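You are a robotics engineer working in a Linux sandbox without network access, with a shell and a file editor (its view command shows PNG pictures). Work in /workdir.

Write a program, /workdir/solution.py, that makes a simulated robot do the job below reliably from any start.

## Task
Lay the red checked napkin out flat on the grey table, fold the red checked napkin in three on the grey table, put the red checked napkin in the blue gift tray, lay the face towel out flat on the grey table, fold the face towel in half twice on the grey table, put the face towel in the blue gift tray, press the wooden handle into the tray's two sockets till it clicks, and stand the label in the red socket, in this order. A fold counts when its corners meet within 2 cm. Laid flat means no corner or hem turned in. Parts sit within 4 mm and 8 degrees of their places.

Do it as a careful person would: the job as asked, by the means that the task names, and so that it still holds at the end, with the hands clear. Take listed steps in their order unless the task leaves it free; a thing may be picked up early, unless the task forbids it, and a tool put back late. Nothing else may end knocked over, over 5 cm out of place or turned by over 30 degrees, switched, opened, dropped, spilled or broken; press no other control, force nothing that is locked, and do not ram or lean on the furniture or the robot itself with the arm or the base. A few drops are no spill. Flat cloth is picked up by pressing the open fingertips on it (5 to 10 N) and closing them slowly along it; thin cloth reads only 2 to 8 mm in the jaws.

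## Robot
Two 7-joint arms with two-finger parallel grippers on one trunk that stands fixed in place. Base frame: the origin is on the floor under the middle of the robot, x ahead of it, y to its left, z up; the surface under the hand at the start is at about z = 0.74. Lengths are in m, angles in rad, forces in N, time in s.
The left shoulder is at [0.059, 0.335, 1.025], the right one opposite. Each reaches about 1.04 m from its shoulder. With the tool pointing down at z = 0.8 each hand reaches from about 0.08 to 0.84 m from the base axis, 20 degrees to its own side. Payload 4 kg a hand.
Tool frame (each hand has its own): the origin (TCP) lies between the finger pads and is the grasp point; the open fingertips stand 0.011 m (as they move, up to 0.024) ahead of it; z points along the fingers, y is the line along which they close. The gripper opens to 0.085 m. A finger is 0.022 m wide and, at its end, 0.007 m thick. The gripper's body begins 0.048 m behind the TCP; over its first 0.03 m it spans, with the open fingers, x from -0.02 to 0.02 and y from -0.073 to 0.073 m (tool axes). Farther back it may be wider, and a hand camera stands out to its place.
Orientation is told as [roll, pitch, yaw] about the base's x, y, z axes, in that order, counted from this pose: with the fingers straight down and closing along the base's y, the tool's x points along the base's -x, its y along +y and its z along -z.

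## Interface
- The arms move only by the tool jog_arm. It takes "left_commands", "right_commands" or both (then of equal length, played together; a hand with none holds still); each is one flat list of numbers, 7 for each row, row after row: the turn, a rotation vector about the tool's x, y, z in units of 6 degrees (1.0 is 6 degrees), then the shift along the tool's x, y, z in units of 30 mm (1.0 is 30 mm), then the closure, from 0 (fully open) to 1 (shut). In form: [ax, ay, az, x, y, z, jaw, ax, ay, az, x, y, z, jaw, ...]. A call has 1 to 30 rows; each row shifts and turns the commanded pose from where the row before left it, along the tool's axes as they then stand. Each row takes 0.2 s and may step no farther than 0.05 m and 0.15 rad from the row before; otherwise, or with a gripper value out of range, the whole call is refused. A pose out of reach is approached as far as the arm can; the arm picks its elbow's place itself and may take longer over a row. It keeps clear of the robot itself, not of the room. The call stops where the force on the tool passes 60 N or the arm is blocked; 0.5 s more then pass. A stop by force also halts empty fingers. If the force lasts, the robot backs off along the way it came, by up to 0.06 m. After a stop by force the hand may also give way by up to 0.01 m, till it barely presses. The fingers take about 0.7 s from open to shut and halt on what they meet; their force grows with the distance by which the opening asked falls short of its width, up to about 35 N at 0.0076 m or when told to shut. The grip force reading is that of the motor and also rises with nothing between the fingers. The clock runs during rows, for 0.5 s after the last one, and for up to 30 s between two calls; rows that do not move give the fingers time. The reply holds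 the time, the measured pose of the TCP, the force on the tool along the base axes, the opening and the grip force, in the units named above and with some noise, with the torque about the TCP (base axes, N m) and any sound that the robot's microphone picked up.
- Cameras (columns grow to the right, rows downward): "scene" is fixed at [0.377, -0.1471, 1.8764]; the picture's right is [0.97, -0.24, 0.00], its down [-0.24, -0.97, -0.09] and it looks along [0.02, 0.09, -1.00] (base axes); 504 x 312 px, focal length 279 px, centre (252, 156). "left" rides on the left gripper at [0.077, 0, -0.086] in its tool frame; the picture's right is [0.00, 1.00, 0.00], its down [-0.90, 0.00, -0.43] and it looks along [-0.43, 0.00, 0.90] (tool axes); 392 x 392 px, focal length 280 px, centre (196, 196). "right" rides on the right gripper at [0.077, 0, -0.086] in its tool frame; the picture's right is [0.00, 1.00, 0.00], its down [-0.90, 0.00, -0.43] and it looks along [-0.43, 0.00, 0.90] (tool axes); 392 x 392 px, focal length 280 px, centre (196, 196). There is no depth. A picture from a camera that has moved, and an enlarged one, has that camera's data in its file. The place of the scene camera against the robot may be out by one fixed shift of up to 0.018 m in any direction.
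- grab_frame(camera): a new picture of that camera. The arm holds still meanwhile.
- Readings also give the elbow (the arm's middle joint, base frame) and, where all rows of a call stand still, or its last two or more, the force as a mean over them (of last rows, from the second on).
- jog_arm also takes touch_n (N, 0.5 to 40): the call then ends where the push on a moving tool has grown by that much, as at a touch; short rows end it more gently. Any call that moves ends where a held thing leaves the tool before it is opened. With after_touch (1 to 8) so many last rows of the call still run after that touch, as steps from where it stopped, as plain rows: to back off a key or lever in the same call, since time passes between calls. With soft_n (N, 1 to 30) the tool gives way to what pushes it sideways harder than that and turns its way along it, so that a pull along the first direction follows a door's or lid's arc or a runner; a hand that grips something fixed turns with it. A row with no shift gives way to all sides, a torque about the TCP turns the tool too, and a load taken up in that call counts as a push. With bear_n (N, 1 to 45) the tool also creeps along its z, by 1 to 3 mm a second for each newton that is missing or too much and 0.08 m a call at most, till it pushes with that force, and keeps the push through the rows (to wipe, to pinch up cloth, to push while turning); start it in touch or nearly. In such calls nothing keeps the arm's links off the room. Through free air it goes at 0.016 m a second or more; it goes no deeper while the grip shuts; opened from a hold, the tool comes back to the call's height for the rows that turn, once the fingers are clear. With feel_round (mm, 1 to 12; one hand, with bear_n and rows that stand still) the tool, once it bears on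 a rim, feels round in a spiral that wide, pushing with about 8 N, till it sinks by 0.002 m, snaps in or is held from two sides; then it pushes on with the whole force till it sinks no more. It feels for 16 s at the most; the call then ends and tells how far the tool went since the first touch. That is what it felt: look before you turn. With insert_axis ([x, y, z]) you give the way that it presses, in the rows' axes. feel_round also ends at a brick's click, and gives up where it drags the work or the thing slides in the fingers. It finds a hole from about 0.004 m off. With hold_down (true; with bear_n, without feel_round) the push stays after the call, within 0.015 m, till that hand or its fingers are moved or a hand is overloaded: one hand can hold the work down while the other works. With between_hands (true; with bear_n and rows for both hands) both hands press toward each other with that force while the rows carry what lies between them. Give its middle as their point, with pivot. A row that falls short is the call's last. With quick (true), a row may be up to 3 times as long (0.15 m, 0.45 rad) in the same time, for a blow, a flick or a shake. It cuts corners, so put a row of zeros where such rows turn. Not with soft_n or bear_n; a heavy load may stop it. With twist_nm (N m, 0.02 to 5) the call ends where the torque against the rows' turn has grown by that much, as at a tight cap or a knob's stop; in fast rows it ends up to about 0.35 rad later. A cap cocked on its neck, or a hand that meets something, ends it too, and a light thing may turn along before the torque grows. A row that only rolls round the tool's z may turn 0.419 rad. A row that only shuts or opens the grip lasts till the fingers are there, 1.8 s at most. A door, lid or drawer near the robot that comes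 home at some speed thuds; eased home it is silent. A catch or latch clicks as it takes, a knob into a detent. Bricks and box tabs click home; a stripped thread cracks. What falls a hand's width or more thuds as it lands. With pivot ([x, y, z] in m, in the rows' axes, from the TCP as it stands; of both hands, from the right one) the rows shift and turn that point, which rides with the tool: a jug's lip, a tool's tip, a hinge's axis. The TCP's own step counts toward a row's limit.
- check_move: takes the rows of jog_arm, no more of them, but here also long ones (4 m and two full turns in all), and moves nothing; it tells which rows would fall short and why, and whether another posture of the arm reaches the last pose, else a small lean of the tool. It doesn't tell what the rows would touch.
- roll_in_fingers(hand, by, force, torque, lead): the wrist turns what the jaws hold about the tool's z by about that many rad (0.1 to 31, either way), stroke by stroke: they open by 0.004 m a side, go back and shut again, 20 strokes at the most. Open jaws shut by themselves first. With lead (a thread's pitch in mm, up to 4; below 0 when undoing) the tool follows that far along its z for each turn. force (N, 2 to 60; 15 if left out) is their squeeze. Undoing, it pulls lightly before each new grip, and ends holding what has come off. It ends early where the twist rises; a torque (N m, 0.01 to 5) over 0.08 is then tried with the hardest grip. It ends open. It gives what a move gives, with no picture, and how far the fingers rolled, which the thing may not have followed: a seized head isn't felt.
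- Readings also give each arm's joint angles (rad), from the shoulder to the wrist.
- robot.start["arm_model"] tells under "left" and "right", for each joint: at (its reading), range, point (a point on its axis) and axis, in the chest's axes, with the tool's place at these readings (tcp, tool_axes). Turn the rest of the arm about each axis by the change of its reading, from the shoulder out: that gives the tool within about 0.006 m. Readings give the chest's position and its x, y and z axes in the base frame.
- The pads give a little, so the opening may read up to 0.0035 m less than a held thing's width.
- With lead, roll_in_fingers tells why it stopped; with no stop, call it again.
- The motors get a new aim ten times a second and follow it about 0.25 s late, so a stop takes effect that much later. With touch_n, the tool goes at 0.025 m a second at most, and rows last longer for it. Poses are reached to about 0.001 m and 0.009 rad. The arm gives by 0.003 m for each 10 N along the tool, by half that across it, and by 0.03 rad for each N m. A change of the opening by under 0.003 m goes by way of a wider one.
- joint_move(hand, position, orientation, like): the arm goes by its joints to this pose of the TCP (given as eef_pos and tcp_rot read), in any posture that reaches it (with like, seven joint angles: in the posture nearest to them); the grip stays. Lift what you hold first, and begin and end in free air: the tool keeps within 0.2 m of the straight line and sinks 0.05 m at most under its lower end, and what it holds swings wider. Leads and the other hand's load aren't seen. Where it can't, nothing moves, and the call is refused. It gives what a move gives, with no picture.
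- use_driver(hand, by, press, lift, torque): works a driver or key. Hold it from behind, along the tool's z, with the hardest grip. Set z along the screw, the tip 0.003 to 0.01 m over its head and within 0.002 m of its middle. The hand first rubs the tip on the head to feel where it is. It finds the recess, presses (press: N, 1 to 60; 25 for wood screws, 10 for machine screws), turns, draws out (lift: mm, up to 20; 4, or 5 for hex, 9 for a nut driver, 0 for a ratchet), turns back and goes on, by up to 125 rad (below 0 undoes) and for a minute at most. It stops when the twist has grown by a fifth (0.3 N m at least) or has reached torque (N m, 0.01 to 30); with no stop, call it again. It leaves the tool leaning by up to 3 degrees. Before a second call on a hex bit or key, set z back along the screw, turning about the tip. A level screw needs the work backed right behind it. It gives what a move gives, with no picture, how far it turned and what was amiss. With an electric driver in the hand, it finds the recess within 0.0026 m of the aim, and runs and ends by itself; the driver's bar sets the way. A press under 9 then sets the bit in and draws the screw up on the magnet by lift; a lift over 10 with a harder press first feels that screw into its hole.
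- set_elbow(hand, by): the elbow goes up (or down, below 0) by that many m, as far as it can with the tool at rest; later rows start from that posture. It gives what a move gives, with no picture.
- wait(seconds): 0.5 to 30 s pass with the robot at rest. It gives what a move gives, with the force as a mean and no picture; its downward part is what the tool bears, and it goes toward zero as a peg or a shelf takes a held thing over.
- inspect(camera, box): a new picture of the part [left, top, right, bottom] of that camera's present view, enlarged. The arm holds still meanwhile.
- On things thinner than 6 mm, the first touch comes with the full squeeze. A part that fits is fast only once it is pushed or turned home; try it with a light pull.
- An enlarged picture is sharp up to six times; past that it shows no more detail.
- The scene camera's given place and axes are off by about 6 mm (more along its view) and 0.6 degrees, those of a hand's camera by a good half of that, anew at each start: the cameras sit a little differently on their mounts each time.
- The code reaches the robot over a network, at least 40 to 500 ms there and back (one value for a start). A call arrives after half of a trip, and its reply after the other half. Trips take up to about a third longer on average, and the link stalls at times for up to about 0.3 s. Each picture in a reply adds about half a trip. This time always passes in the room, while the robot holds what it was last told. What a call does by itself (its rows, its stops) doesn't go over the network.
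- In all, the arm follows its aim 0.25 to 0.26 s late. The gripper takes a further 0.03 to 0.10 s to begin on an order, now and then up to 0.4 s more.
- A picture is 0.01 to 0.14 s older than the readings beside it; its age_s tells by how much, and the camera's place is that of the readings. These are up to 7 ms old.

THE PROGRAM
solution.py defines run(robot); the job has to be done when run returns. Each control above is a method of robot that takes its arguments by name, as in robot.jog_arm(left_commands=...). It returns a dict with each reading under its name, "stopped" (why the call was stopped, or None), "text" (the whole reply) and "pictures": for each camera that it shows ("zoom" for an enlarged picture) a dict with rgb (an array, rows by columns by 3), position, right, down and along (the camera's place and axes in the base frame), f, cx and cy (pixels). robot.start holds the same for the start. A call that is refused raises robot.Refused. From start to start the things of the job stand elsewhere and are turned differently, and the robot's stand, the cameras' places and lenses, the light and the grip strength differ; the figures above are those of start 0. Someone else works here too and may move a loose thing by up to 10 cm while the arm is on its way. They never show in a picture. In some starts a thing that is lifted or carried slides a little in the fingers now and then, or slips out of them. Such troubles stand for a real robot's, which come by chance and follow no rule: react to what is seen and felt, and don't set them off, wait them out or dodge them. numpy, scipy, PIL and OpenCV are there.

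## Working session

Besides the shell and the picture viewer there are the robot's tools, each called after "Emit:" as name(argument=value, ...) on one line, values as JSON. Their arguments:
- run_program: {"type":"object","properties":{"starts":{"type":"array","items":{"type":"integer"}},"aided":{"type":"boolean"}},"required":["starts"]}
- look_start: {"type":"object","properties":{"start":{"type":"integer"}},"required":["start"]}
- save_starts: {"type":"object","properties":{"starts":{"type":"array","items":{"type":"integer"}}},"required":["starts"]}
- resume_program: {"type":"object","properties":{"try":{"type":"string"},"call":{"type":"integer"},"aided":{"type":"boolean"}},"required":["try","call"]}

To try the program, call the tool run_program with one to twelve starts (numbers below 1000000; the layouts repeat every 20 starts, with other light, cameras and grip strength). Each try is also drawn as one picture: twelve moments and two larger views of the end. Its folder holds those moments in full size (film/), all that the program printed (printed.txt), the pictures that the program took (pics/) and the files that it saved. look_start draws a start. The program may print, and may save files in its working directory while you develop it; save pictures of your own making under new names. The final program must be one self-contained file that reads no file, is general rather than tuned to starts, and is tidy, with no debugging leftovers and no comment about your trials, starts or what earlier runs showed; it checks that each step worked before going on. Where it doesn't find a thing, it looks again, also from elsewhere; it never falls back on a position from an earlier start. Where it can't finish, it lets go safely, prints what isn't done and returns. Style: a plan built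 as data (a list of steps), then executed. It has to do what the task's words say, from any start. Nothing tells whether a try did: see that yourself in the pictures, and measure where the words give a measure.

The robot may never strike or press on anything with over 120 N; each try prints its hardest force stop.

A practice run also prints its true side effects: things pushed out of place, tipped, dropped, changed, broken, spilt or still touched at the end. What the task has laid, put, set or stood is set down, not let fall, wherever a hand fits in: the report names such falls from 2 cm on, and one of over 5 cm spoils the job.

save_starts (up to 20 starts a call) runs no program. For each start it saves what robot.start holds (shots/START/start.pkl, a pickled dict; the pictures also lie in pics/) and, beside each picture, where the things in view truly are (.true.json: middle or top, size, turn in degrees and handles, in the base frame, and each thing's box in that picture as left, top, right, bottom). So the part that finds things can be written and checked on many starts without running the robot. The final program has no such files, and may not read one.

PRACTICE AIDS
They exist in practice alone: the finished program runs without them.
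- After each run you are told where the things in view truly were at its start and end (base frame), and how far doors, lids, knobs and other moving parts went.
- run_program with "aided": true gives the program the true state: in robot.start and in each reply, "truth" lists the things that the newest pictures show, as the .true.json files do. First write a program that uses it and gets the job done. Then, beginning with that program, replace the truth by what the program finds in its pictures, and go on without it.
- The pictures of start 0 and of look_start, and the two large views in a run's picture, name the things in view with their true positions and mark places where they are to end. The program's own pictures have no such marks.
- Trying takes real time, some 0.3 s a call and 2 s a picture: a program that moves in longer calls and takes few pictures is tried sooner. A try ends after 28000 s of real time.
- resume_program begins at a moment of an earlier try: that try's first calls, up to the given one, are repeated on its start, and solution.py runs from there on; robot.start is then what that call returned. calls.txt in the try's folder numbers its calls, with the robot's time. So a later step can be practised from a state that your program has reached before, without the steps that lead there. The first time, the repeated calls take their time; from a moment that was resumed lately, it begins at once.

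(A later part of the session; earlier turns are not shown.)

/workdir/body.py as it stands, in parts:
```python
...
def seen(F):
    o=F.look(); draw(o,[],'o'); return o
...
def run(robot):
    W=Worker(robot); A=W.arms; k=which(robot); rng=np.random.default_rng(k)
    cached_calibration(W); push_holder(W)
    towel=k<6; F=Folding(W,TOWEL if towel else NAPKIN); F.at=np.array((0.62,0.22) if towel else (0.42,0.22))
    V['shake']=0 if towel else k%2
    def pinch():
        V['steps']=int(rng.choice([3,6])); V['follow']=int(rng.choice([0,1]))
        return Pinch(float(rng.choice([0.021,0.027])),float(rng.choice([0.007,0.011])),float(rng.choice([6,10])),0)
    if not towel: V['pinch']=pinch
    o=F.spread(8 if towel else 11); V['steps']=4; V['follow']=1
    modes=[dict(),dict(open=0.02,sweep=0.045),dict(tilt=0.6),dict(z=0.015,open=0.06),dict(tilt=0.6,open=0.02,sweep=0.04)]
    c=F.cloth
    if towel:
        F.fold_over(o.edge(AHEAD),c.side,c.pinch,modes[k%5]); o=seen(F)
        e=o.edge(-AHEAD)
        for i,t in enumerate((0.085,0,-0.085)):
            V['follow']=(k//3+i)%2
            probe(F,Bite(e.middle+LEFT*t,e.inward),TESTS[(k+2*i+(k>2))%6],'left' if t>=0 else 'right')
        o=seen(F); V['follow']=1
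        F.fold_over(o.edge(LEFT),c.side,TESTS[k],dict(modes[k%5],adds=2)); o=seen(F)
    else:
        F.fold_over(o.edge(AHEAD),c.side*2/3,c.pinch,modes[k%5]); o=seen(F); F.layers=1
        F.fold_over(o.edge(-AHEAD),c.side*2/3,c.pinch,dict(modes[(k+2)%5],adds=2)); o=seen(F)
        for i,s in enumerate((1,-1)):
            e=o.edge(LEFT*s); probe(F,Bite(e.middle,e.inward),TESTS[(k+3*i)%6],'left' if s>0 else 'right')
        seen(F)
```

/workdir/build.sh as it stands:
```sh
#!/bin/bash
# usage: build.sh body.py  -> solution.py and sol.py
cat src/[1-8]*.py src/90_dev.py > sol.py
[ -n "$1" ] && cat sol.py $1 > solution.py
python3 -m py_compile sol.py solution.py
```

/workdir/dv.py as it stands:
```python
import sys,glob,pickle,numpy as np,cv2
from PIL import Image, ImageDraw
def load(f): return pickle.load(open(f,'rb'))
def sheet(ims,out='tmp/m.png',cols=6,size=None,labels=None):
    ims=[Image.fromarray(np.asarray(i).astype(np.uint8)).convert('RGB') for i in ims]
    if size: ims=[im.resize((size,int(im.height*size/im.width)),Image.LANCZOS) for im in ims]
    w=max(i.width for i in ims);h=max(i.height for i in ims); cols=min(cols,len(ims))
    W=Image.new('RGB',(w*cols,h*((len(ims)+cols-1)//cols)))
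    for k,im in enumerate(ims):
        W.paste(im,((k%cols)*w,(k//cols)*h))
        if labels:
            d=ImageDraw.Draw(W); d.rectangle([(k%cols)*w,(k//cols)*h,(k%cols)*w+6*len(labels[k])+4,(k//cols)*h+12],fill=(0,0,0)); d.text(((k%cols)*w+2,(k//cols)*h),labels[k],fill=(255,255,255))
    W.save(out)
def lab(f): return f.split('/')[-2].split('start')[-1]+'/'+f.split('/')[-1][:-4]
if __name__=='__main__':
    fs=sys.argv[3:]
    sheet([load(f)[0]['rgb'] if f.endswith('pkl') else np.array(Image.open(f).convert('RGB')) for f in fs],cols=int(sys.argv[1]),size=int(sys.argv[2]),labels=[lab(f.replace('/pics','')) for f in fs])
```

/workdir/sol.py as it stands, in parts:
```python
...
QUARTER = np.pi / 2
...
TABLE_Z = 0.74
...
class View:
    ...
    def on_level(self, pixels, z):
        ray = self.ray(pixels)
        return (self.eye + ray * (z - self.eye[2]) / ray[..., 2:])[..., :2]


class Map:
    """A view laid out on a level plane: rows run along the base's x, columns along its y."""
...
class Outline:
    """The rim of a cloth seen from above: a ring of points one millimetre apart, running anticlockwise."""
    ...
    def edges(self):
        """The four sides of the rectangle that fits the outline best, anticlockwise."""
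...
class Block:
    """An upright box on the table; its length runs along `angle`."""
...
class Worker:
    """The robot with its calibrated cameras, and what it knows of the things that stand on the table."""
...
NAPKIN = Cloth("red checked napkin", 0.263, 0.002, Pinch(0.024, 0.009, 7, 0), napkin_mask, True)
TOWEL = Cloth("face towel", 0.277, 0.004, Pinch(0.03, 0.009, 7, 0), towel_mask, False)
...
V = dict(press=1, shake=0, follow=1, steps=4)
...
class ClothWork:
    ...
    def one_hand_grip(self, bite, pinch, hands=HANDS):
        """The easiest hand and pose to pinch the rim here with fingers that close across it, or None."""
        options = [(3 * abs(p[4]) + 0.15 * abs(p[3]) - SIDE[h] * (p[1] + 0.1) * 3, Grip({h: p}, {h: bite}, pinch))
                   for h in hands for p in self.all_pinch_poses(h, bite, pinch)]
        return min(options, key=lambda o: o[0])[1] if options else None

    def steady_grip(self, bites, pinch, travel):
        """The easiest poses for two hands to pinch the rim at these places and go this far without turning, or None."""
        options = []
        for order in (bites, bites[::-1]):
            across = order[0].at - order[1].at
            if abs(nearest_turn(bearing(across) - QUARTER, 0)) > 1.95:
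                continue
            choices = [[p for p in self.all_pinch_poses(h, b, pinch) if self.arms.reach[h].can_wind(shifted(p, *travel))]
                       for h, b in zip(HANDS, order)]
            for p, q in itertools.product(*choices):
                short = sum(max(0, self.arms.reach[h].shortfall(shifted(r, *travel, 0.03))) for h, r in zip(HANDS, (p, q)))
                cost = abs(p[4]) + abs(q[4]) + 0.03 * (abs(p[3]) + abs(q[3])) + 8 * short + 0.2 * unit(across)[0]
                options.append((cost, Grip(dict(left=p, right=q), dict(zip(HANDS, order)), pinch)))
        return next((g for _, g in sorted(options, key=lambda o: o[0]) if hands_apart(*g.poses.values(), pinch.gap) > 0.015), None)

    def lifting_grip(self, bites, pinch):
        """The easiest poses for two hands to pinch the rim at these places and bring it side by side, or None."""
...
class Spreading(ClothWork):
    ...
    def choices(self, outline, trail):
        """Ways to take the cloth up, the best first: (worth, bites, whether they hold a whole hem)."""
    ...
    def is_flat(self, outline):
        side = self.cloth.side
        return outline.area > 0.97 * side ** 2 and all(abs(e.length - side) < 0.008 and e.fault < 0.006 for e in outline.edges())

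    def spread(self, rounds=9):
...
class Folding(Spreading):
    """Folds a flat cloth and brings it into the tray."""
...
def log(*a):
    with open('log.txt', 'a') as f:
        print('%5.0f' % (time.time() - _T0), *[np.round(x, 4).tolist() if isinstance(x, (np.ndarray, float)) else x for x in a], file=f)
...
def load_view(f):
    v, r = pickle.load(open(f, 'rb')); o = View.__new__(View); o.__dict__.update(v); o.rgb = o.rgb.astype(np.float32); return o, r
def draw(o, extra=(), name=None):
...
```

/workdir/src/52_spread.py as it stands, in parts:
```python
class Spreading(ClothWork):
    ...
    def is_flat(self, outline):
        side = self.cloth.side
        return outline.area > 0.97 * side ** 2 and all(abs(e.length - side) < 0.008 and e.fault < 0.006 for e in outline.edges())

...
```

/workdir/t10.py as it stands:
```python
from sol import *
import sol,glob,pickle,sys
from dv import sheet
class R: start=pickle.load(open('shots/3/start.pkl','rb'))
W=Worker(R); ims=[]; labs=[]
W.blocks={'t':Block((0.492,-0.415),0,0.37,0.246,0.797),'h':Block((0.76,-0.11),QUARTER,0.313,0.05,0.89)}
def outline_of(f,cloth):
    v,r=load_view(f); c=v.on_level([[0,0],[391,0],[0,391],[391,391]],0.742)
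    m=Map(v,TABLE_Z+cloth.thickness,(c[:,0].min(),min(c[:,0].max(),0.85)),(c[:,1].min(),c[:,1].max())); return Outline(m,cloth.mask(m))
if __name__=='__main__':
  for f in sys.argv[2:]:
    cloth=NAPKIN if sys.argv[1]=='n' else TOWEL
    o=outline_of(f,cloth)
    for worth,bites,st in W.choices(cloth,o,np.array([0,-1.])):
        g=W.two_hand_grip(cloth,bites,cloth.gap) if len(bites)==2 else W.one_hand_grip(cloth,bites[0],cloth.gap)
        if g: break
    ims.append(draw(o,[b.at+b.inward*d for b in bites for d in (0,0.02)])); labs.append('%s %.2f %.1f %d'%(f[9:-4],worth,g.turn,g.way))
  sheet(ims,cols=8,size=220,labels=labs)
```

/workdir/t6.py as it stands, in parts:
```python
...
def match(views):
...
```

```bash
cd /workdir && sed -i 's/0.03 \* (abs(p\[3\]) + abs(q\[3\]))/0.12 * (abs(p[3]) + abs(q[3]))/' src/50_cloth.py && python3 - <<'E'
s=open('body.py').read()
s=s.replace("    o=F.spread(8 if towel else 11); V['steps']=4; V['follow']=1\n","""    try: o=F.spread(7 if towel else 10)
    except StepFailed:
        o=seen(F)
        if o.area<0.92*F.cloth.side**2: return log('gave up')
    V['steps']=4; V['follow']=1
""")
open('body.py','w').write(s)
open('t10.py','w').write('''from sol import *
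import sol,glob,pickle,sys
from dv import sheet
class R: start=pickle.load(open('shots/3/start.pkl','rb'))
W=Worker(R); ims=[]; labs=[]
W.blocks={'t':Block((0.492,-0.415),0,0.37,0.246,0.797),'h':Block((0.76,-0.11),QUARTER,0.313,0.05,0.89)}
def outline_of(f,cloth,layers=1):
    v,r=load_view(f); c=v.on_level([[0,0],[391,0],[0,391],[391,391]],0.742)
    m=Map(v,TABLE_Z+cloth.thickness*layers,(c[:,0].min(),min(c[:,0].max(),0.85)),(c[:,1].min(),c[:,1].max())); return Outline(m,cloth.mask(m))
if __name__=='__main__':
  for f in sys.argv[2:]:
    cloth=NAPKIN if sys.argv[1]=='n' else TOWEL
    o=outline_of(f,cloth); F=Folding(W,cloth)
    for worth,bites,st in F.choices(o,np.array([0,-1.])):
        g=F.lifting_grip(bites,cloth.pinch) if len(bites)==2 else F.one_hand_grip(bites[0],cloth.pinch)
        if g: break
    ims.append(draw(o,[b.at+b.inward*d for b in bites for d in (0,0.02)])); labs.append('%s %.2f'%(f[9:-4],worth))
  sheet(ims,cols=8,size=220,labels=labs)
''')
E
./build.sh body.py; cat > t12.py <<'E'
from t10 import *
for c,L in ((TOWEL,[(0,8),(0,14),(0,16),(1,8),(1,10),(1,12),(1,16),(2,10),(2,16)]),(NAPKIN,[(3,10),(3,12),(10,14),(10,16),(11,12),(11,14),(11,16),(7,16)])):
  for a in L:
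    o=outline_of('runs/014_start%d/v%03d.pkl'%a,c); E=o.edges()
    print(a,round(o.area/c.side**2,3),np.round([e.length*1e3 for e in E]),np.round([e.fault*1e3 for e in E],1),Folding(W,c).is_flat(o))
E
python3 t12.py; python3 t10.py n runs/014_start{5,6,7,8,10,11}/v0{04,06,08,10}.pkl
```

```text
(0, 8) 0.938 [275. 274. 264. 262.] [ 7.7  5.5 11.4  7.7] False
(0, 14) 0.983 [275. 277. 273. 270.] [2.9 3.5 4.1 4.1] True
(0, 16) 0.976 [277. 271. 273. 271.] [4.2 4.2 4.5 3.9] True
(1, 8) 0.978 [271. 269. 275. 276.] [4.7 3.8 5.5 5.5] True
(1, 10) 0.998 [277. 277. 278. 273.] [4.2 4.6 4.3 2.2] True
(1, 12) 0.998 [277. 277. 274. 277.] [5.2 4.9 3.5 5.2] True
(1, 16) 0.988 [271. 278. 277. 272.] [2.5 6.  6.  2.4] False
(2, 10) 0.99 [275. 276. 272. 278.] [4.4 4.4 4.2 3.9] True
(2, 16) 0.987 [276. 274. 279. 271.] [4.8 5.7 5.7 4.2] True
(3, 10) 0.946 [260. 254. 259. 250.] [ 6.5  6.5 12.6 12.6] False
(3, 12) 0.97 [262. 258. 256. 258.] [ 7.1  7.1 12.1 12.1] False
(10, 14) 0.927 [249. 264. 248. 253.] [16.8 13.8 10.6 16.8] False
(10, 16) 0.949 [262. 257. 256. 251.] [19.9 19.9 11.   6.3] False
(11, 12) 1.0 [265. 255. 265. 264.] [ 2.6  3.8 10.1 10.1] False
(11, 14) 0.967 [261. 256. 267. 250.] [11.   3.7 10.  11. ] False
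(11, 16) 0.969 [258. 262. 257. 259.] [10.3  5.2  9.2 10.3] False
(7, 16) 0.95 [264. 258. 248. 259.] [10.2 10.6 10.6 10.2] False
```

View /workdir/tmp/m.png

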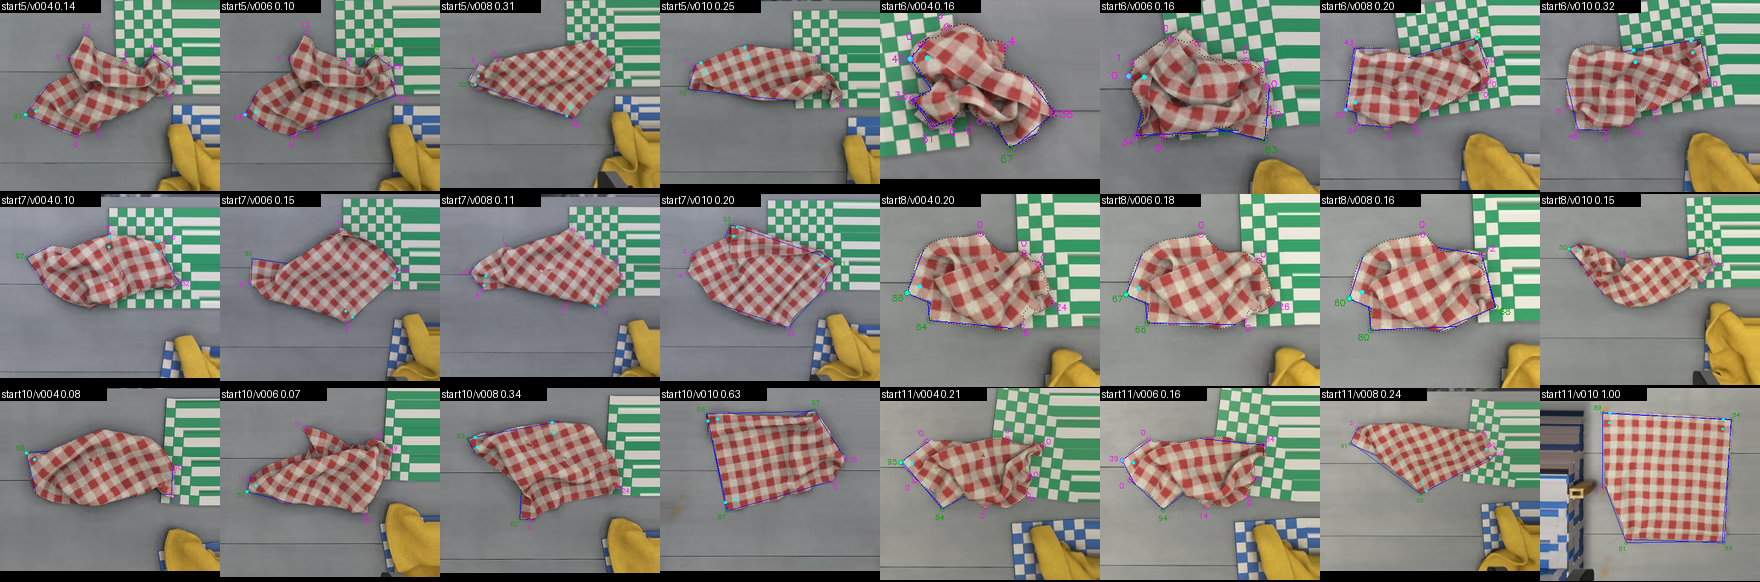

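```bash
cd /workdir && sed -i 's/outline.area > 0.97 \* side \*\* 2 and all(abs(e.length - side) < 0.008 and e.fault < 0.006/outline.area > 0.97 * side ** 2 and all(abs(e.length - side) < 0.01 and e.fault < 0.008/' src/52_spread.py && ./build.sh body.py && sed -i 's/e.fault < 0.008/e.fault < 0.02/' solution.py && python3 mock.py 11 runs/014_start11/v012.pkl; tail -3 /tmp/mock/log.txt | cut -c1-200; ./build.sh body.py
```

```text
    2 probed left t 0.0 p [0.48, -0.051, 0.792, 0.053, -0.0, -0.0] err [-0.0, -0.1, -0.3, 0.0, 0.0, 0.0] F [-0.1, -0.7, -1.0] open 0.002 q [-0.1, 0.4, -0.6, 1.4, 0.2, 1.4, 2.7]  
    2 probe (0.045, -0.006, 8, 0) 1 False
    3 area 0.0659 len [0.2591, 0.2487, 0.2588, 0.2578] fault [0.0026, 0.0036, 0.0099, 0.0099] mid [0.4806, -0.1267] True
```

Emit:
run_program(starts=[0,1,2,3,4,5,6,7,8,9,10,11], aided=true)

```text
start 0: the program ran to its end; ended at 196 s after 107 calls; force stops 0; side effects: none; picture: runs/017_start0/film.png
truly, at the start (base frame, m): red checked napkin middle [0.412, 0.218, 0.767]; grey table top [0.605, -0.1, 0.74], turned -90.0 degrees; blue gift tray top [0.5, -0.415, 0.743], turned -90.0 degrees; face towel middle [0.636, 0.221, 0.76]; label middle [0.584, 0.062, 0.79], turned -76.0 degrees; tray handle middle [0.62, -0.093, 0.819], turned -76.0 degrees; woven table mat middle [0.394, 0.215, 0.741], turned -89.0 degrees; woven table mat middle [0.631, 0.247, 0.741], turned -86.0 degrees; trimmings holder middle [0.617, -0.069, 0.752], turned -76.0 degrees; gift tray middle [0.492, -0.415, 0.769], turned -90.0 degrees
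truly, at the end (base frame, m): red checked napkin middle [0.412, 0.218, 0.767]; grey table top [0.605, -0.1, 0.74], turned -90.0 degrees; blue gift tray top [0.5, -0.415, 0.743], turned -90.0 degrees; face towel middle [0.389, -0.199, 0.755]; label middle [0.765, 0.04, 0.79], turned -90.0 degrees; tray handle middle [0.762, -0.118, 0.818], turned -90.0 degrees; woven table mat middle [0.394, 0.215, 0.741], turned -89.0 degrees; woven table mat middle [0.63, 0.249, 0.741], turned -86.0 degrees

start 1: the program ran to its end; ended at 337 s after 179 calls; force stops 0; side effects: none; picture: runs/017_start1/film.png
truly, at the start (base frame, m): red checked napkin middle [0.41, 0.22, 0.767]; grey table top [0.605, -0.1, 0.74], turned -90.0 degrees; blue gift tray top [0.5, -0.415, 0.743], turned -90.0 degrees; face towel middle [0.636, 0.224, 0.761]; label middle [0.631, 0.026, 0.79], turned -80.0 degrees; tray handle middle [0.655, -0.131, 0.819], turned -80.0 degrees; woven table mat middle [0.403, 0.22, 0.741], turned -96.0 degrees; woven table mat middle [0.625, 0.217, 0.741], turned -93.0 degrees; gift tray middle [0.492, -0.415, 0.769], turned -90.0 degrees; trimmings holder middle [0.654, -0.107, 0.752], turned -80.0 degrees
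truly, at the end (base frame, m): red checked napkin middle [0.411, 0.22, 0.767]; grey table top [0.605, -0.1, 0.74], turned -90.0 degrees; blue gift tray top [0.5, -0.415, 0.743], turned -90.0 degrees; face towel middle [0.436, -0.236, 0.756]; label middle [0.764, 0.027, 0.79], turned -90.0 degrees; tray handle middle [0.762, -0.131, 0.818], turned -90.0 degrees; woven table mat middle [0.403, 0.22, 0.741], turned -96.0 degrees; woven table mat middle [0.624, 0.22, 0.741], turned -93.0 degrees

start 2: the program ran to its end; ended at 334 s after 175 calls; force stops 0; side effects: none; picture: runs/017_start2/film.png
truly, at the start (base frame, m): red checked napkin middle [0.416, 0.217, 0.766]; grey table top [0.605, -0.1, 0.74], turned -90.0 degrees; blue gift tray top [0.5, -0.415, 0.743], turned -90.0 degrees; face towel middle [0.637, 0.221, 0.759]; label middle [0.664, 0.01, 0.79], turned -66.0 degrees; tray handle middle [0.725, -0.136, 0.819], turned -66.0 degrees; gift tray middle [0.492, -0.415, 0.769], turned -90.0 degrees; woven table mat middle [0.387, 0.156, 0.741], turned -88.0 degrees; trimmings holder middle [0.719, -0.113, 0.752], turned -66.0 degrees; woven table mat middle [0.649, 0.163, 0.741], turned -98.0 degrees
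truly, at the end (base frame, m): red checked napkin middle [0.416, 0.217, 0.766]; grey table top [0.605, -0.1, 0.74], turned -90.0 degrees; blue gift tray top [0.499, -0.424, 0.743], turned -91.0 degrees; face towel middle [0.471, -0.207, 0.753]; label middle [0.754, 0.032, 0.79], turned -82.0 degrees; tray handle middle [0.771, -0.124, 0.818], turned -83.0 degrees; woven table mat middle [0.387, 0.156, 0.741], turned -88.0 degrees

start 3: the program ran to its end; ended at 175 s after 99 calls; force stops 0; side effects: none; picture: runs/017_start3/film.png
truly, at the start (base frame, m): red checked napkin middle [0.412, 0.22, 0.768]; grey table top [0.605, -0.1, 0.74], turned -90.0 degrees; blue gift tray top [0.5, -0.415, 0.743], turned -90.0 degrees; face towel middle [0.638, 0.22, 0.76]; label middle [0.722, 0.054, 0.79], turned -98.0 degrees; tray handle middle [0.698, -0.103, 0.819], turned -98.0 degrees; woven table mat middle [0.624, 0.253, 0.741], turned -88.0 degrees; woven table mat middle [0.396, 0.236, 0.741], turned -95.0 degrees; trimmings holder middle [0.704, -0.079, 0.752], turned -98.0 degrees; gift tray middle [0.492, -0.415, 0.769], turned -90.0 degrees
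truly, at the end (base frame, m): red checked napkin middle [0.412, 0.22, 0.768]; grey table top [0.605, -0.1, 0.74], turned -90.0 degrees; blue gift tray top [0.5, -0.415, 0.743], turned -90.0 degrees; face towel middle [0.366, -0.121, 0.746]; label middle [0.767, 0.039, 0.79], turned -90.0 degrees; tray handle middle [0.763, -0.118, 0.818], turned -90.0 degrees; woven table mat middle [0.396, 0.236, 0.741], turned -95.0 degrees; woven table mat middle [0.62, 0.258, 0.741], turned -87.0 degrees

start 4: the program ran to its end; ended at 266 s after 147 calls; force stops 0; side effects: none; picture: runs/017_start4/film.png
truly, at the start (base frame, m): red checked napkin middle [0.412, 0.219, 0.768]; grey table top [0.605, -0.1, 0.74], turned -90.0 degrees; blue gift tray top [0.5, -0.415, 0.743], turned -90.0 degrees; face towel middle [0.636, 0.223, 0.76]; label middle [0.588, 0.031, 0.79], turned -76.0 degrees; tray handle middle [0.623, -0.124, 0.819], turned -76.0 degrees; trimmings holder middle [0.62, -0.1, 0.752], turned -76.0 degrees; gift tray middle [0.492, -0.415, 0.769], turned -90.0 degrees; woven table mat middle [0.398, 0.238, 0.741], turned -82.0 degrees; woven table mat middle [0.648, 0.201, 0.741], turned -81.0 degrees
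truly, at the end (base frame, m): red checked napkin middle [0.412, 0.219, 0.768]; grey table top [0.605, -0.1, 0.74], turned -90.0 degrees; blue gift tray top [0.5, -0.415, 0.743], turned -90.0 degrees; face towel middle [0.377, -0.161, 0.747]; label middle [0.766, 0.031, 0.79], turned -90.0 degrees; tray handle middle [0.763, -0.127, 0.818], turned -90.0 degrees; gift tray middle [0.492, -0.415, 0.769], turned -90.0 degrees; woven table mat middle [0.398, 0.238, 0.741], turned -82.0 degrees

start 5: the program ran to its end; ended at 390 s after 193 calls; force stops 0; side effects: none; picture: runs/017_start5/film.png
truly, at the start (base frame, m): red checked napkin middle [0.413, 0.225, 0.768]; grey table top [0.605, -0.1, 0.74], turned -90.0 degrees; blue gift tray top [0.5, -0.415, 0.743], turned -90.0 degrees; face towel middle [0.636, 0.222, 0.76]; label middle [0.663, 0.043, 0.79], turned -114.0 degrees; tray handle middle [0.597, -0.102, 0.819], turned -114.0 degrees; trimmings holder middle [0.609, -0.081, 0.752], turned -114.0 degrees; gift tray middle [0.492, -0.415, 0.769], turned -90.0 degrees; woven table mat middle [0.383, 0.155, 0.741], turned -89.0 degrees; woven table mat middle [0.595, 0.257, 0.741], turned -91.0 degrees
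truly, at the end (base frame, m): red checked napkin middle [0.413, 0.225, 0.768]; grey table top [0.605, -0.1, 0.74], turned -90.0 degrees; blue gift tray top [0.5, -0.415, 0.743], turned -90.0 degrees; face towel middle [0.405, -0.196, 0.756]; label middle [0.766, 0.021, 0.79], turned -89.0 degrees; tray handle middle [0.763, -0.136, 0.818], turned -90.0 degrees; woven table mat middle [0.589, 0.252, 0.741], turned -90.0 degrees; woven table mat middle [0.383, 0.154, 0.741], turned -89.0 degrees

start 6: the program ran to its end; ended at 373 s after 198 calls; force stops 0; side effects: none; picture: runs/017_start6/film.png
truly, at the start (base frame, m): red checked napkin middle [0.411, 0.219, 0.767]; grey table top [0.605, -0.1, 0.74], turned -90.0 degrees; blue gift tray top [0.5, -0.415, 0.743], turned -90.0 degrees; face towel middle [0.637, 0.22, 0.759]; label middle [0.555, 0.065, 0.79], turned -82.0 degrees; tray handle middle [0.575, -0.092, 0.819], turned -82.0 degrees; woven table mat middle [0.396, 0.118, 0.741], turned -82.0 degrees; trimmings holder middle [0.575, -0.068, 0.752], turned -82.0 degrees; gift tray middle [0.492, -0.415, 0.769], turned -90.0 degrees; woven table mat middle [0.654, 0.216, 0.741], turned -93.0 degrees
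truly, at the end (base frame, m): red checked napkin middle [0.422, -0.107, 0.745]; grey table top [0.605, -0.1, 0.74], turned -90.0 degrees; blue gift tray top [0.5, -0.415, 0.743], turned -90.0 degrees; face towel middle [0.637, 0.22, 0.759]; label middle [0.765, 0.031, 0.79], turned -90.0 degrees; tray handle middle [0.762, -0.127, 0.818], turned -90.0 degrees; woven table mat middle [0.396, 0.118, 0.741], turned -83.0 degrees

start 7: the program ran to its end; ended at 431 s after 178 calls; force stops 0; side effects: none; picture: runs/017_start7/film.png
truly, at the start (base frame, m): red checked napkin middle [0.401, 0.225, 0.764]; grey table top [0.605, -0.1, 0.74], turned -90.0 degrees; blue gift tray top [0.5, -0.415, 0.743], turned -90.0 degrees; face towel middle [0.636, 0.224, 0.762]; label middle [0.648, 0.065, 0.79], turned -92.0 degrees; tray handle middle [0.638, -0.094, 0.819], turned -92.0 degrees; trimmings holder middle [0.642, -0.07, 0.752], turned -92.0 degrees; woven table mat middle [0.387, 0.127, 0.741], turned -90.0 degrees; gift tray middle [0.492, -0.415, 0.769], turned -90.0 degrees; woven table mat middle [0.651, 0.221, 0.741], turned -98.0 degrees
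truly, at the end (base frame, m): red checked napkin middle [0.581, -0.154, 0.747]; grey table top [0.605, -0.1, 0.74], turned -90.0 degrees; blue gift tray top [0.5, -0.415, 0.743], turned -90.0 degrees; face towel middle [0.636, 0.224, 0.762]; label middle [0.766, 0.032, 0.79], turned -90.0 degrees; tray handle middle [0.764, -0.126, 0.818], turned -90.0 degrees; woven table mat middle [0.387, 0.127, 0.741], turned -90.0 degrees; woven table mat middle [0.651, 0.221, 0.741], turned -98.0 degrees; gift tray middle [0.492, -0.415, 0.769], turned -90.0 degrees

start 8: the program ran to its end; ended at 370 s after 164 calls; force stops 0; side effects: none; picture: runs/017_start8/film.png
truly, at the start (base frame, m): red checked napkin middle [0.41, 0.219, 0.767]; grey table top [0.605, -0.1, 0.74], turned -90.0 degrees; blue gift tray top [0.5, -0.415, 0.743], turned -90.0 degrees; face towel middle [0.633, 0.223, 0.759]; label middle [0.602, 0.057, 0.79], turned -70.0 degrees; tray handle middle [0.654, -0.093, 0.819], turned -70.0 degrees; woven table mat middle [0.401, 0.2, 0.741], turned -88.0 degrees; gift tray middle [0.492, -0.415, 0.769], turned -90.0 degrees; woven table mat middle [0.661, 0.234, 0.741], turned -92.0 degrees; trimmings holder middle [0.649, -0.069, 0.752], turned -70.0 degrees
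truly, at the end (base frame, m): red checked napkin middle [0.555, -0.109, 0.743]; grey table top [0.605, -0.1, 0.74], turned -90.0 degrees; blue gift tray top [0.5, -0.415, 0.743], turned -90.0 degrees; face towel middle [0.633, 0.223, 0.759]; label middle [0.765, 0.046, 0.79], turned -89.0 degrees; tray handle middle [0.763, -0.111, 0.818], turned -90.0 degrees; woven table mat middle [0.401, 0.202, 0.741], turned -87.0 degrees; gift tray middle [0.492, -0.415, 0.769], turned -90.0 degrees; woven table mat middle [0.661, 0.234, 0.741], turned -92.0 degrees

start 9: the program ran to its end; ended at 206 s after 88 calls; force stops 0; side effects: gift napkin is still touched; picture: runs/017_start9/film.png
truly, at the start (base frame, m): red checked napkin middle [0.409, 0.225, 0.765]; grey table top [0.605, -0.1, 0.74], turned -90.0 degrees; blue gift tray top [0.5, -0.415, 0.743], turned -90.0 degrees; face towel middle [0.636, 0.224, 0.762]; label middle [0.52, 0.059, 0.79], turned -75.0 degrees; tray handle middle [0.559, -0.095, 0.819], turned -75.0 degrees; woven table mat middle [0.403, 0.247, 0.741], turned -97.0 degrees; woven table mat middle [0.633, 0.237, 0.741], turned -92.0 degrees; trimmings holder middle [0.556, -0.071, 0.752], turned -75.0 degrees; gift tray middle [0.492, -0.415, 0.769], turned -90.0 degrees; woven caddy middle [0.84, 0.39, 0.795], turned -86.0 degrees
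truly, at the end (base frame, m): red checked napkin middle [0.419, 0.392, 0.931]; grey table top [0.605, -0.1, 0.74], turned -90.0 degrees; blue gift tray top [0.5, -0.415, 0.743], turned -90.0 degrees; face towel middle [0.635, 0.225, 0.762]; label middle [0.765, 0.034, 0.79], turned -90.0 degrees; tray handle middle [0.763, -0.123, 0.818], turned -90.0 degrees; woven table mat middle [0.403, 0.248, 0.741], turned -97.0 degrees; woven table mat middle [0.633, 0.237, 0.741], turned -92.0 degrees
CRASH <run_path>.StepFailed: the red checked napkin is nowhere to be seen

start 10: the program ran to its end; ended at 434 s after 232 calls; force stops 0; side effects: none; picture: runs/017_start10/film.png
truly, at the start (base frame, m): red checked napkin middle [0.405, 0.227, 0.764]; grey table top [0.605, -0.1, 0.74], turned -90.0 degrees; blue gift tray top [0.5, -0.415, 0.743], turned -90.0 degrees; face towel middle [0.636, 0.223, 0.759]; label middle [0.565, 0.017, 0.79], turned -86.0 degrees; tray handle middle [0.572, -0.142, 0.819], turned -86.0 degrees; woven table mat middle [0.389, 0.226, 0.741], turned -94.0 degrees; trimmings holder middle [0.573, -0.117, 0.752], turned -86.0 degrees; woven table mat middle [0.643, 0.23, 0.741], turned -81.0 degrees; gift tray middle [0.492, -0.415, 0.769], turned -90.0 degrees
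truly, at the end (base frame, m): red checked napkin middle [0.562, -0.143, 0.748]; grey table top [0.605, -0.1, 0.74], turned -90.0 degrees; blue gift tray top [0.5, -0.415, 0.743], turned -90.0 degrees; face towel middle [0.634, 0.223, 0.757]; label middle [0.767, 0.023, 0.79], turned -90.0 degrees; tray handle middle [0.764, -0.134, 0.818], turned -90.0 degrees; woven table mat middle [0.389, 0.226, 0.741], turned -94.0 degrees; trimmings holder middle [0.77, -0.11, 0.752], turned -90.0 degrees; gift tray middle [0.492, -0.415, 0.769], turned -90.0 degrees; woven table mat middle [0.643, 0.23, 0.741], turned -81.0 degrees

start 11: the program ran to its end; ended at 328 s after 167 calls; force stops 0; side effects: none; picture: runs/017_start11/film.png
truly, at the start (base frame, m): red checked napkin middle [0.412, 0.22, 0.769]; grey table top [0.605, -0.1, 0.74], turned -90.0 degrees; blue gift tray top [0.5, -0.415, 0.743], turned -90.0 degrees; face towel middle [0.636, 0.224, 0.762]; label middle [0.628, 0.027, 0.79], turned -95.0 degrees; tray handle middle [0.611, -0.131, 0.819], turned -95.0 degrees; woven table mat middle [0.393, 0.189, 0.741], turned -97.0 degrees; gift tray middle [0.492, -0.415, 0.769], turned -90.0 degrees; woven table mat middle [0.618, 0.228, 0.741], turned -86.0 degrees; trimmings holder middle [0.616, -0.107, 0.752], turned -95.0 degrees
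truly, at the end (base frame, m): red checked napkin middle [0.397, -0.107, 0.744]; grey table top [0.605, -0.1, 0.74], turned -90.0 degrees; blue gift tray top [0.5, -0.415, 0.743], turned -90.0 degrees; face towel middle [0.636, 0.224, 0.762]; label middle [0.766, 0.024, 0.79], turned -90.0 degrees; tray handle middle [0.763, -0.134, 0.818], turned -90.0 degrees; woven table mat middle [0.393, 0.189, 0.741], turned -97.0 degrees; woven table mat middle [0.618, 0.228, 0.741], turned -86.0 degrees
```

```bash
cd /workdir && cat > summ.py <<'E'
import sys,re,glob
for d in sorted(glob.glob(f'runs/{sys.argv[1]}_start*'),key=lambda d:int(d.split('start')[1])):
    if sys.argv[2:] and d.split('start')[1] not in sys.argv[2:]: continue
    out=[]
    for l in open(d+'/log.txt'):
        m=re.match(r'\s*\d+ (lifted|hang|down|probed) (l|r).*open ([0-9.]*)',l)
        if m:
            if m[1] in('lifted','probed') or float(m[3])<0.0007: out.append(m[1][0].replace('l','')+m[2]+'%.0f'%(float(m[3])*1e4))
        elif 'STOP' in l: out.append('SLIP' if 'held thing' in l else 'REACH' if 'out of reach' in l else 'STOP')
        elif ' area ' in l: out.append('A%.0f |'%(float(l.split()[2])*1e4))
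        elif ' slid l' in l: out.append('slide')
        elif l[6:].startswith('fold'): out.append('FOLD')
        elif l[6:].startswith('probe '): out.append(l[12:].strip().replace(' ',''))
        elif l[6:].startswith('#'): out.append(l[6:].strip())
    print(d.split('start')[1],' '.join(out))
E
python3 summ.py 017; cat > grid.py <<'E'
import glob,sys,numpy as np
from PIL import Image
from dv import sheet
ims=[];labs=[]; cols=int(sys.argv[2]); size=int(sys.argv[3])
for k in sys.argv[4:]:
    fs=sorted(glob.glob(f'runs/{sys.argv[1]}_start{k}/o_*.png'))[-cols:]
    for f in fs+[None]*(cols-len(fs)):
        W=Image.new('RGB',(390,390))
        if f: W.paste(Image.open(f),(0,0))
        ims.append(np.array(W)); labs.append(f'{k} '+f[-7:-4] if f else '')
sheet(ims,'tmp/m.png',cols,size,labs)
E
python3 grid.py 017 11 175 0 1 2 3 4 5
```

```text
0 A372 | l75 r2 r45 A748 | slide A773 | FOLD l36 r36 A384 | (0.035,0.01,7,0)0True l40 pl40 (0.045,-0.006,8,0)1True l72 pl72 (0.045,-0.006,16,0.13)0True r66 pr66 A384 | FOLD l45 r69 A175 |
1 A363 | SLIP l45 r0 r0 r3 A389 | l47 r0 r0 SLIP r0 A401 | l42 r8 A409 | l37 r38 A715 | slide A762 | l40 r42 A753 | FOLD l42 r39 A393 | (0.05,0.012,10,0)0True l100 pl100 (0.045,-0.006,8,0.13)1True l72 pl72 (0.04,0.01,20,0)0True r40 pr40 A388 | FOLD l85 r80 REACH A181 |
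2 A383 | l45 r1 r41 SLIP hr0 A399 | l41 r65 A513 | l47 r0 r55 SLIP hr0 A340 | l67 r81 A359 | l35 r46 A748 | FOLD l38 r41 A391 | (0.045,-0.006,8,0)0True l104 pl104 (0.045,-0.006,16,0.13)1True l79 pl76 (0.035,0.01,7,0)0True r42 pr42 A384 | FOLD REACH l0 r0 l75 r108 A212 |
3 A380 | SLIP l35 r0 r49 A697 | slide A773 | FOLD l35 r41 A395 | (0.045,-0.006,16,0.13)1True l43 pl43 (0.035,0.01,7,0)0True l39 pl39 (0.045,-0.006,8,0)1True r66 pr66 A393 | FOLD A393 |
4 A388 | l45 r0 r35 A405 | l33 r39 A757 | FOLD l37 r67 REACH REACH REACH A389 | (0.04,0.01,20,0)1True l86 pl82 (0.05,0.012,10,0)0True l86 pl86 (0.045,-0.006,8,0.13)1True REACH REACH REACH r3 pr3 REACH REACH REACH A389 | FOLD REACH REACH l1 r0 REACH REACH l1 r1 REACH REACH l1 r0 REACH REACH REACH A355 |
5 A383 | l37 r11 SLIP hl2 hr0 A80 | l0 l0 l35 A331 | l73 r0 r52 A352 | l41 r42 A505 | l41 r36 A566 | REACH l37 r35 A762 | FOLD l43 r31 A377 | (0.035,0.01,7,0)1True l46 pl46 (0.045,-0.006,8,0)0True l85 pl85 (0.045,-0.006,16,0.13)1True r78 pr78 A376 | FOLD l105 r80 A169 |
6 A135 | l0 l0 l1 A127 | l0 l20 A189 | r19 A217 | r1 r23 A210 | l0 r16 l17 A317 | l0 r16 l19 A217 | l19 r1 r18 A643 | slide A682 | FOLD l23 r21 A422 | FOLD l22 r0 r22 A193 | (0.035,0.01,7,0)1True l24 pl24 (0.045,-0.006,8,0.13)1False A190 |
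7 A134 | l15 A196 | l23 A247 | l17 A321 | l25 r0 r20 A419 | l21 r18 A564 | SLIP l1 r9 l10 hl0 hr5 A198 | l20 r21 A276 | l19 r21 A238 | l28 r20 A274 | l12 r25 A457 |
8 A131 | l15 A208 | l29 A355 | l0 r16 l18 A590 | l0 r2 l19 r21 A552 | l14 r15 A643 | slide A688 | l15 r20 SLIP dl2 A665 | slide A694 | l6 r0 l19 r23 A603 | l18 r14 A634 |
9 A131 | l23 A238 | l14 r18 A256 | l0 r21 l26 A487 | l97 r14
10 A161 | l19 A296 | l18 r23 A337 | l17 r16 A448 | SLIP l13 r1 r18 A622 | slide A685 | SLIP l2 r0 l18 r0 r18 A520 | l20 r18 A556 | l19 r13 A625 | slide A694 | SLIP l0 r15 l20 A642 | FOLD l20 r14 A413 | FOLD l16 r13 A190 | (0.045,-0.006,16,0.13)1True l77 pl76 (0.05,0.012,10,0)1True r28 pr28 A176 |
11 A148 | l19 A218 | l22 r15 A594 | l15 r17 A649 | slide A684 | l18 r17 A642 | slide A699 | l16 r0 r13 A638 | slide A691 | FOLD l16 r16 A453 | FOLD A459 | (0.04,0.01,20,0)1True l16 pl16 (0.045,-0.006,8,0)1True r13 pr13 A434 |
```

View /workdir/tmp/m.png

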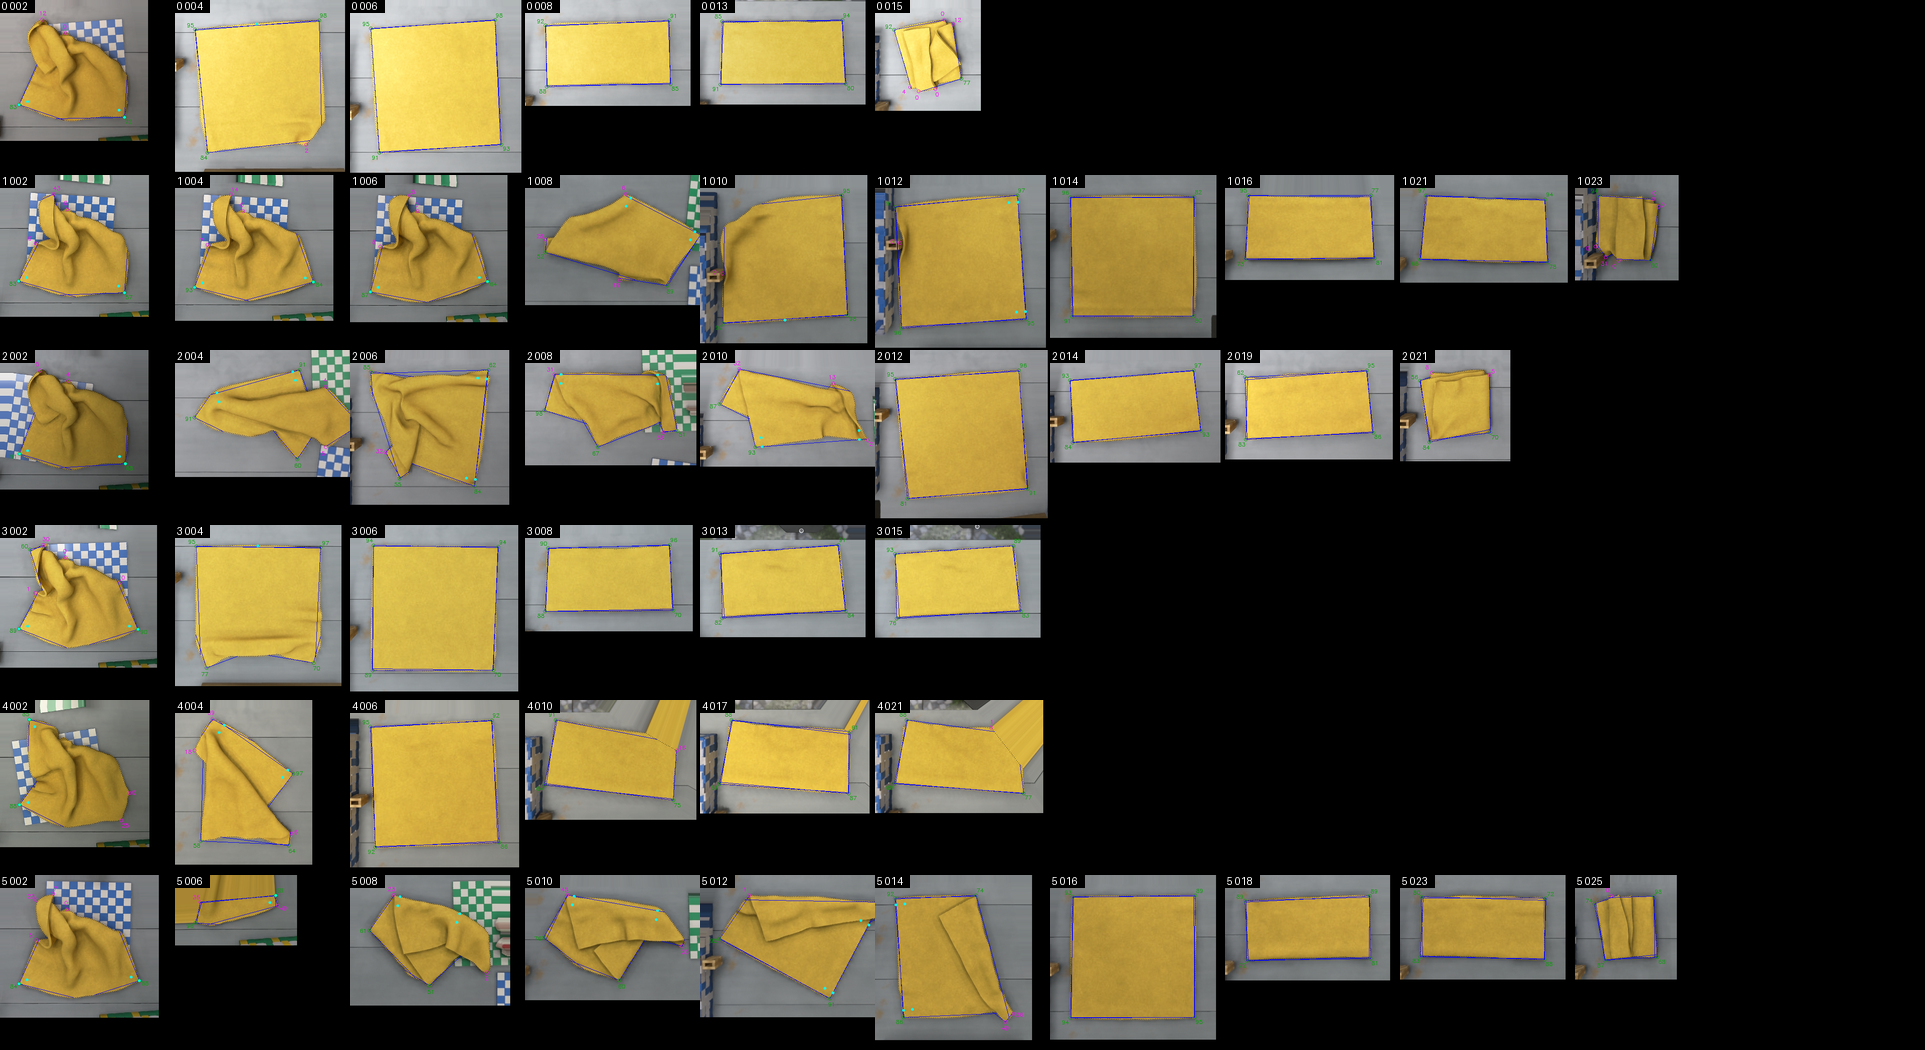

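```bash
cd /workdir && python3 grid.py 017 12 160 6 7 8 9 10 11; cp tmp/m.png tmp/m2.png; python3 dv.py 5 384 runs/017_start0/v015.pkl runs/017_start1/v023.pkl runs/017_start2/v021.pkl runs/017_start5/v025.pkl runs/017_start0/v0{09,10,11}.pkl runs/017_start1/v0{17,18,19}.pkl; ls runs/017_start{6,10,11}/o_* | sed 's/runs.017_//' | paste -sd' '
```

```text
start10/o_002.png start10/o_004.png start10/o_006.png start10/o_008.png start10/o_010.png start10/o_012.png start10/o_014.png start10/o_016.png start10/o_018.png start10/o_020.png start10/o_022.png start10/o_024.png start10/o_026.png start10/o_030.png start11/o_002.png start11/o_004.png start11/o_006.png start11/o_008.png start11/o_010.png start11/o_012.png start11/o_014.png start11/o_016.png start11/o_018.png start11/o_020.png start11/o_022.png start11/o_026.png start6/o_002.png start6/o_004.png start6/o_006.png start6/o_008.png start6/o_010.png start6/o_012.png start6/o_014.png start6/o_016.png start6/o_018.png start6/o_020.png start6/o_022.png start6/o_025.png
```

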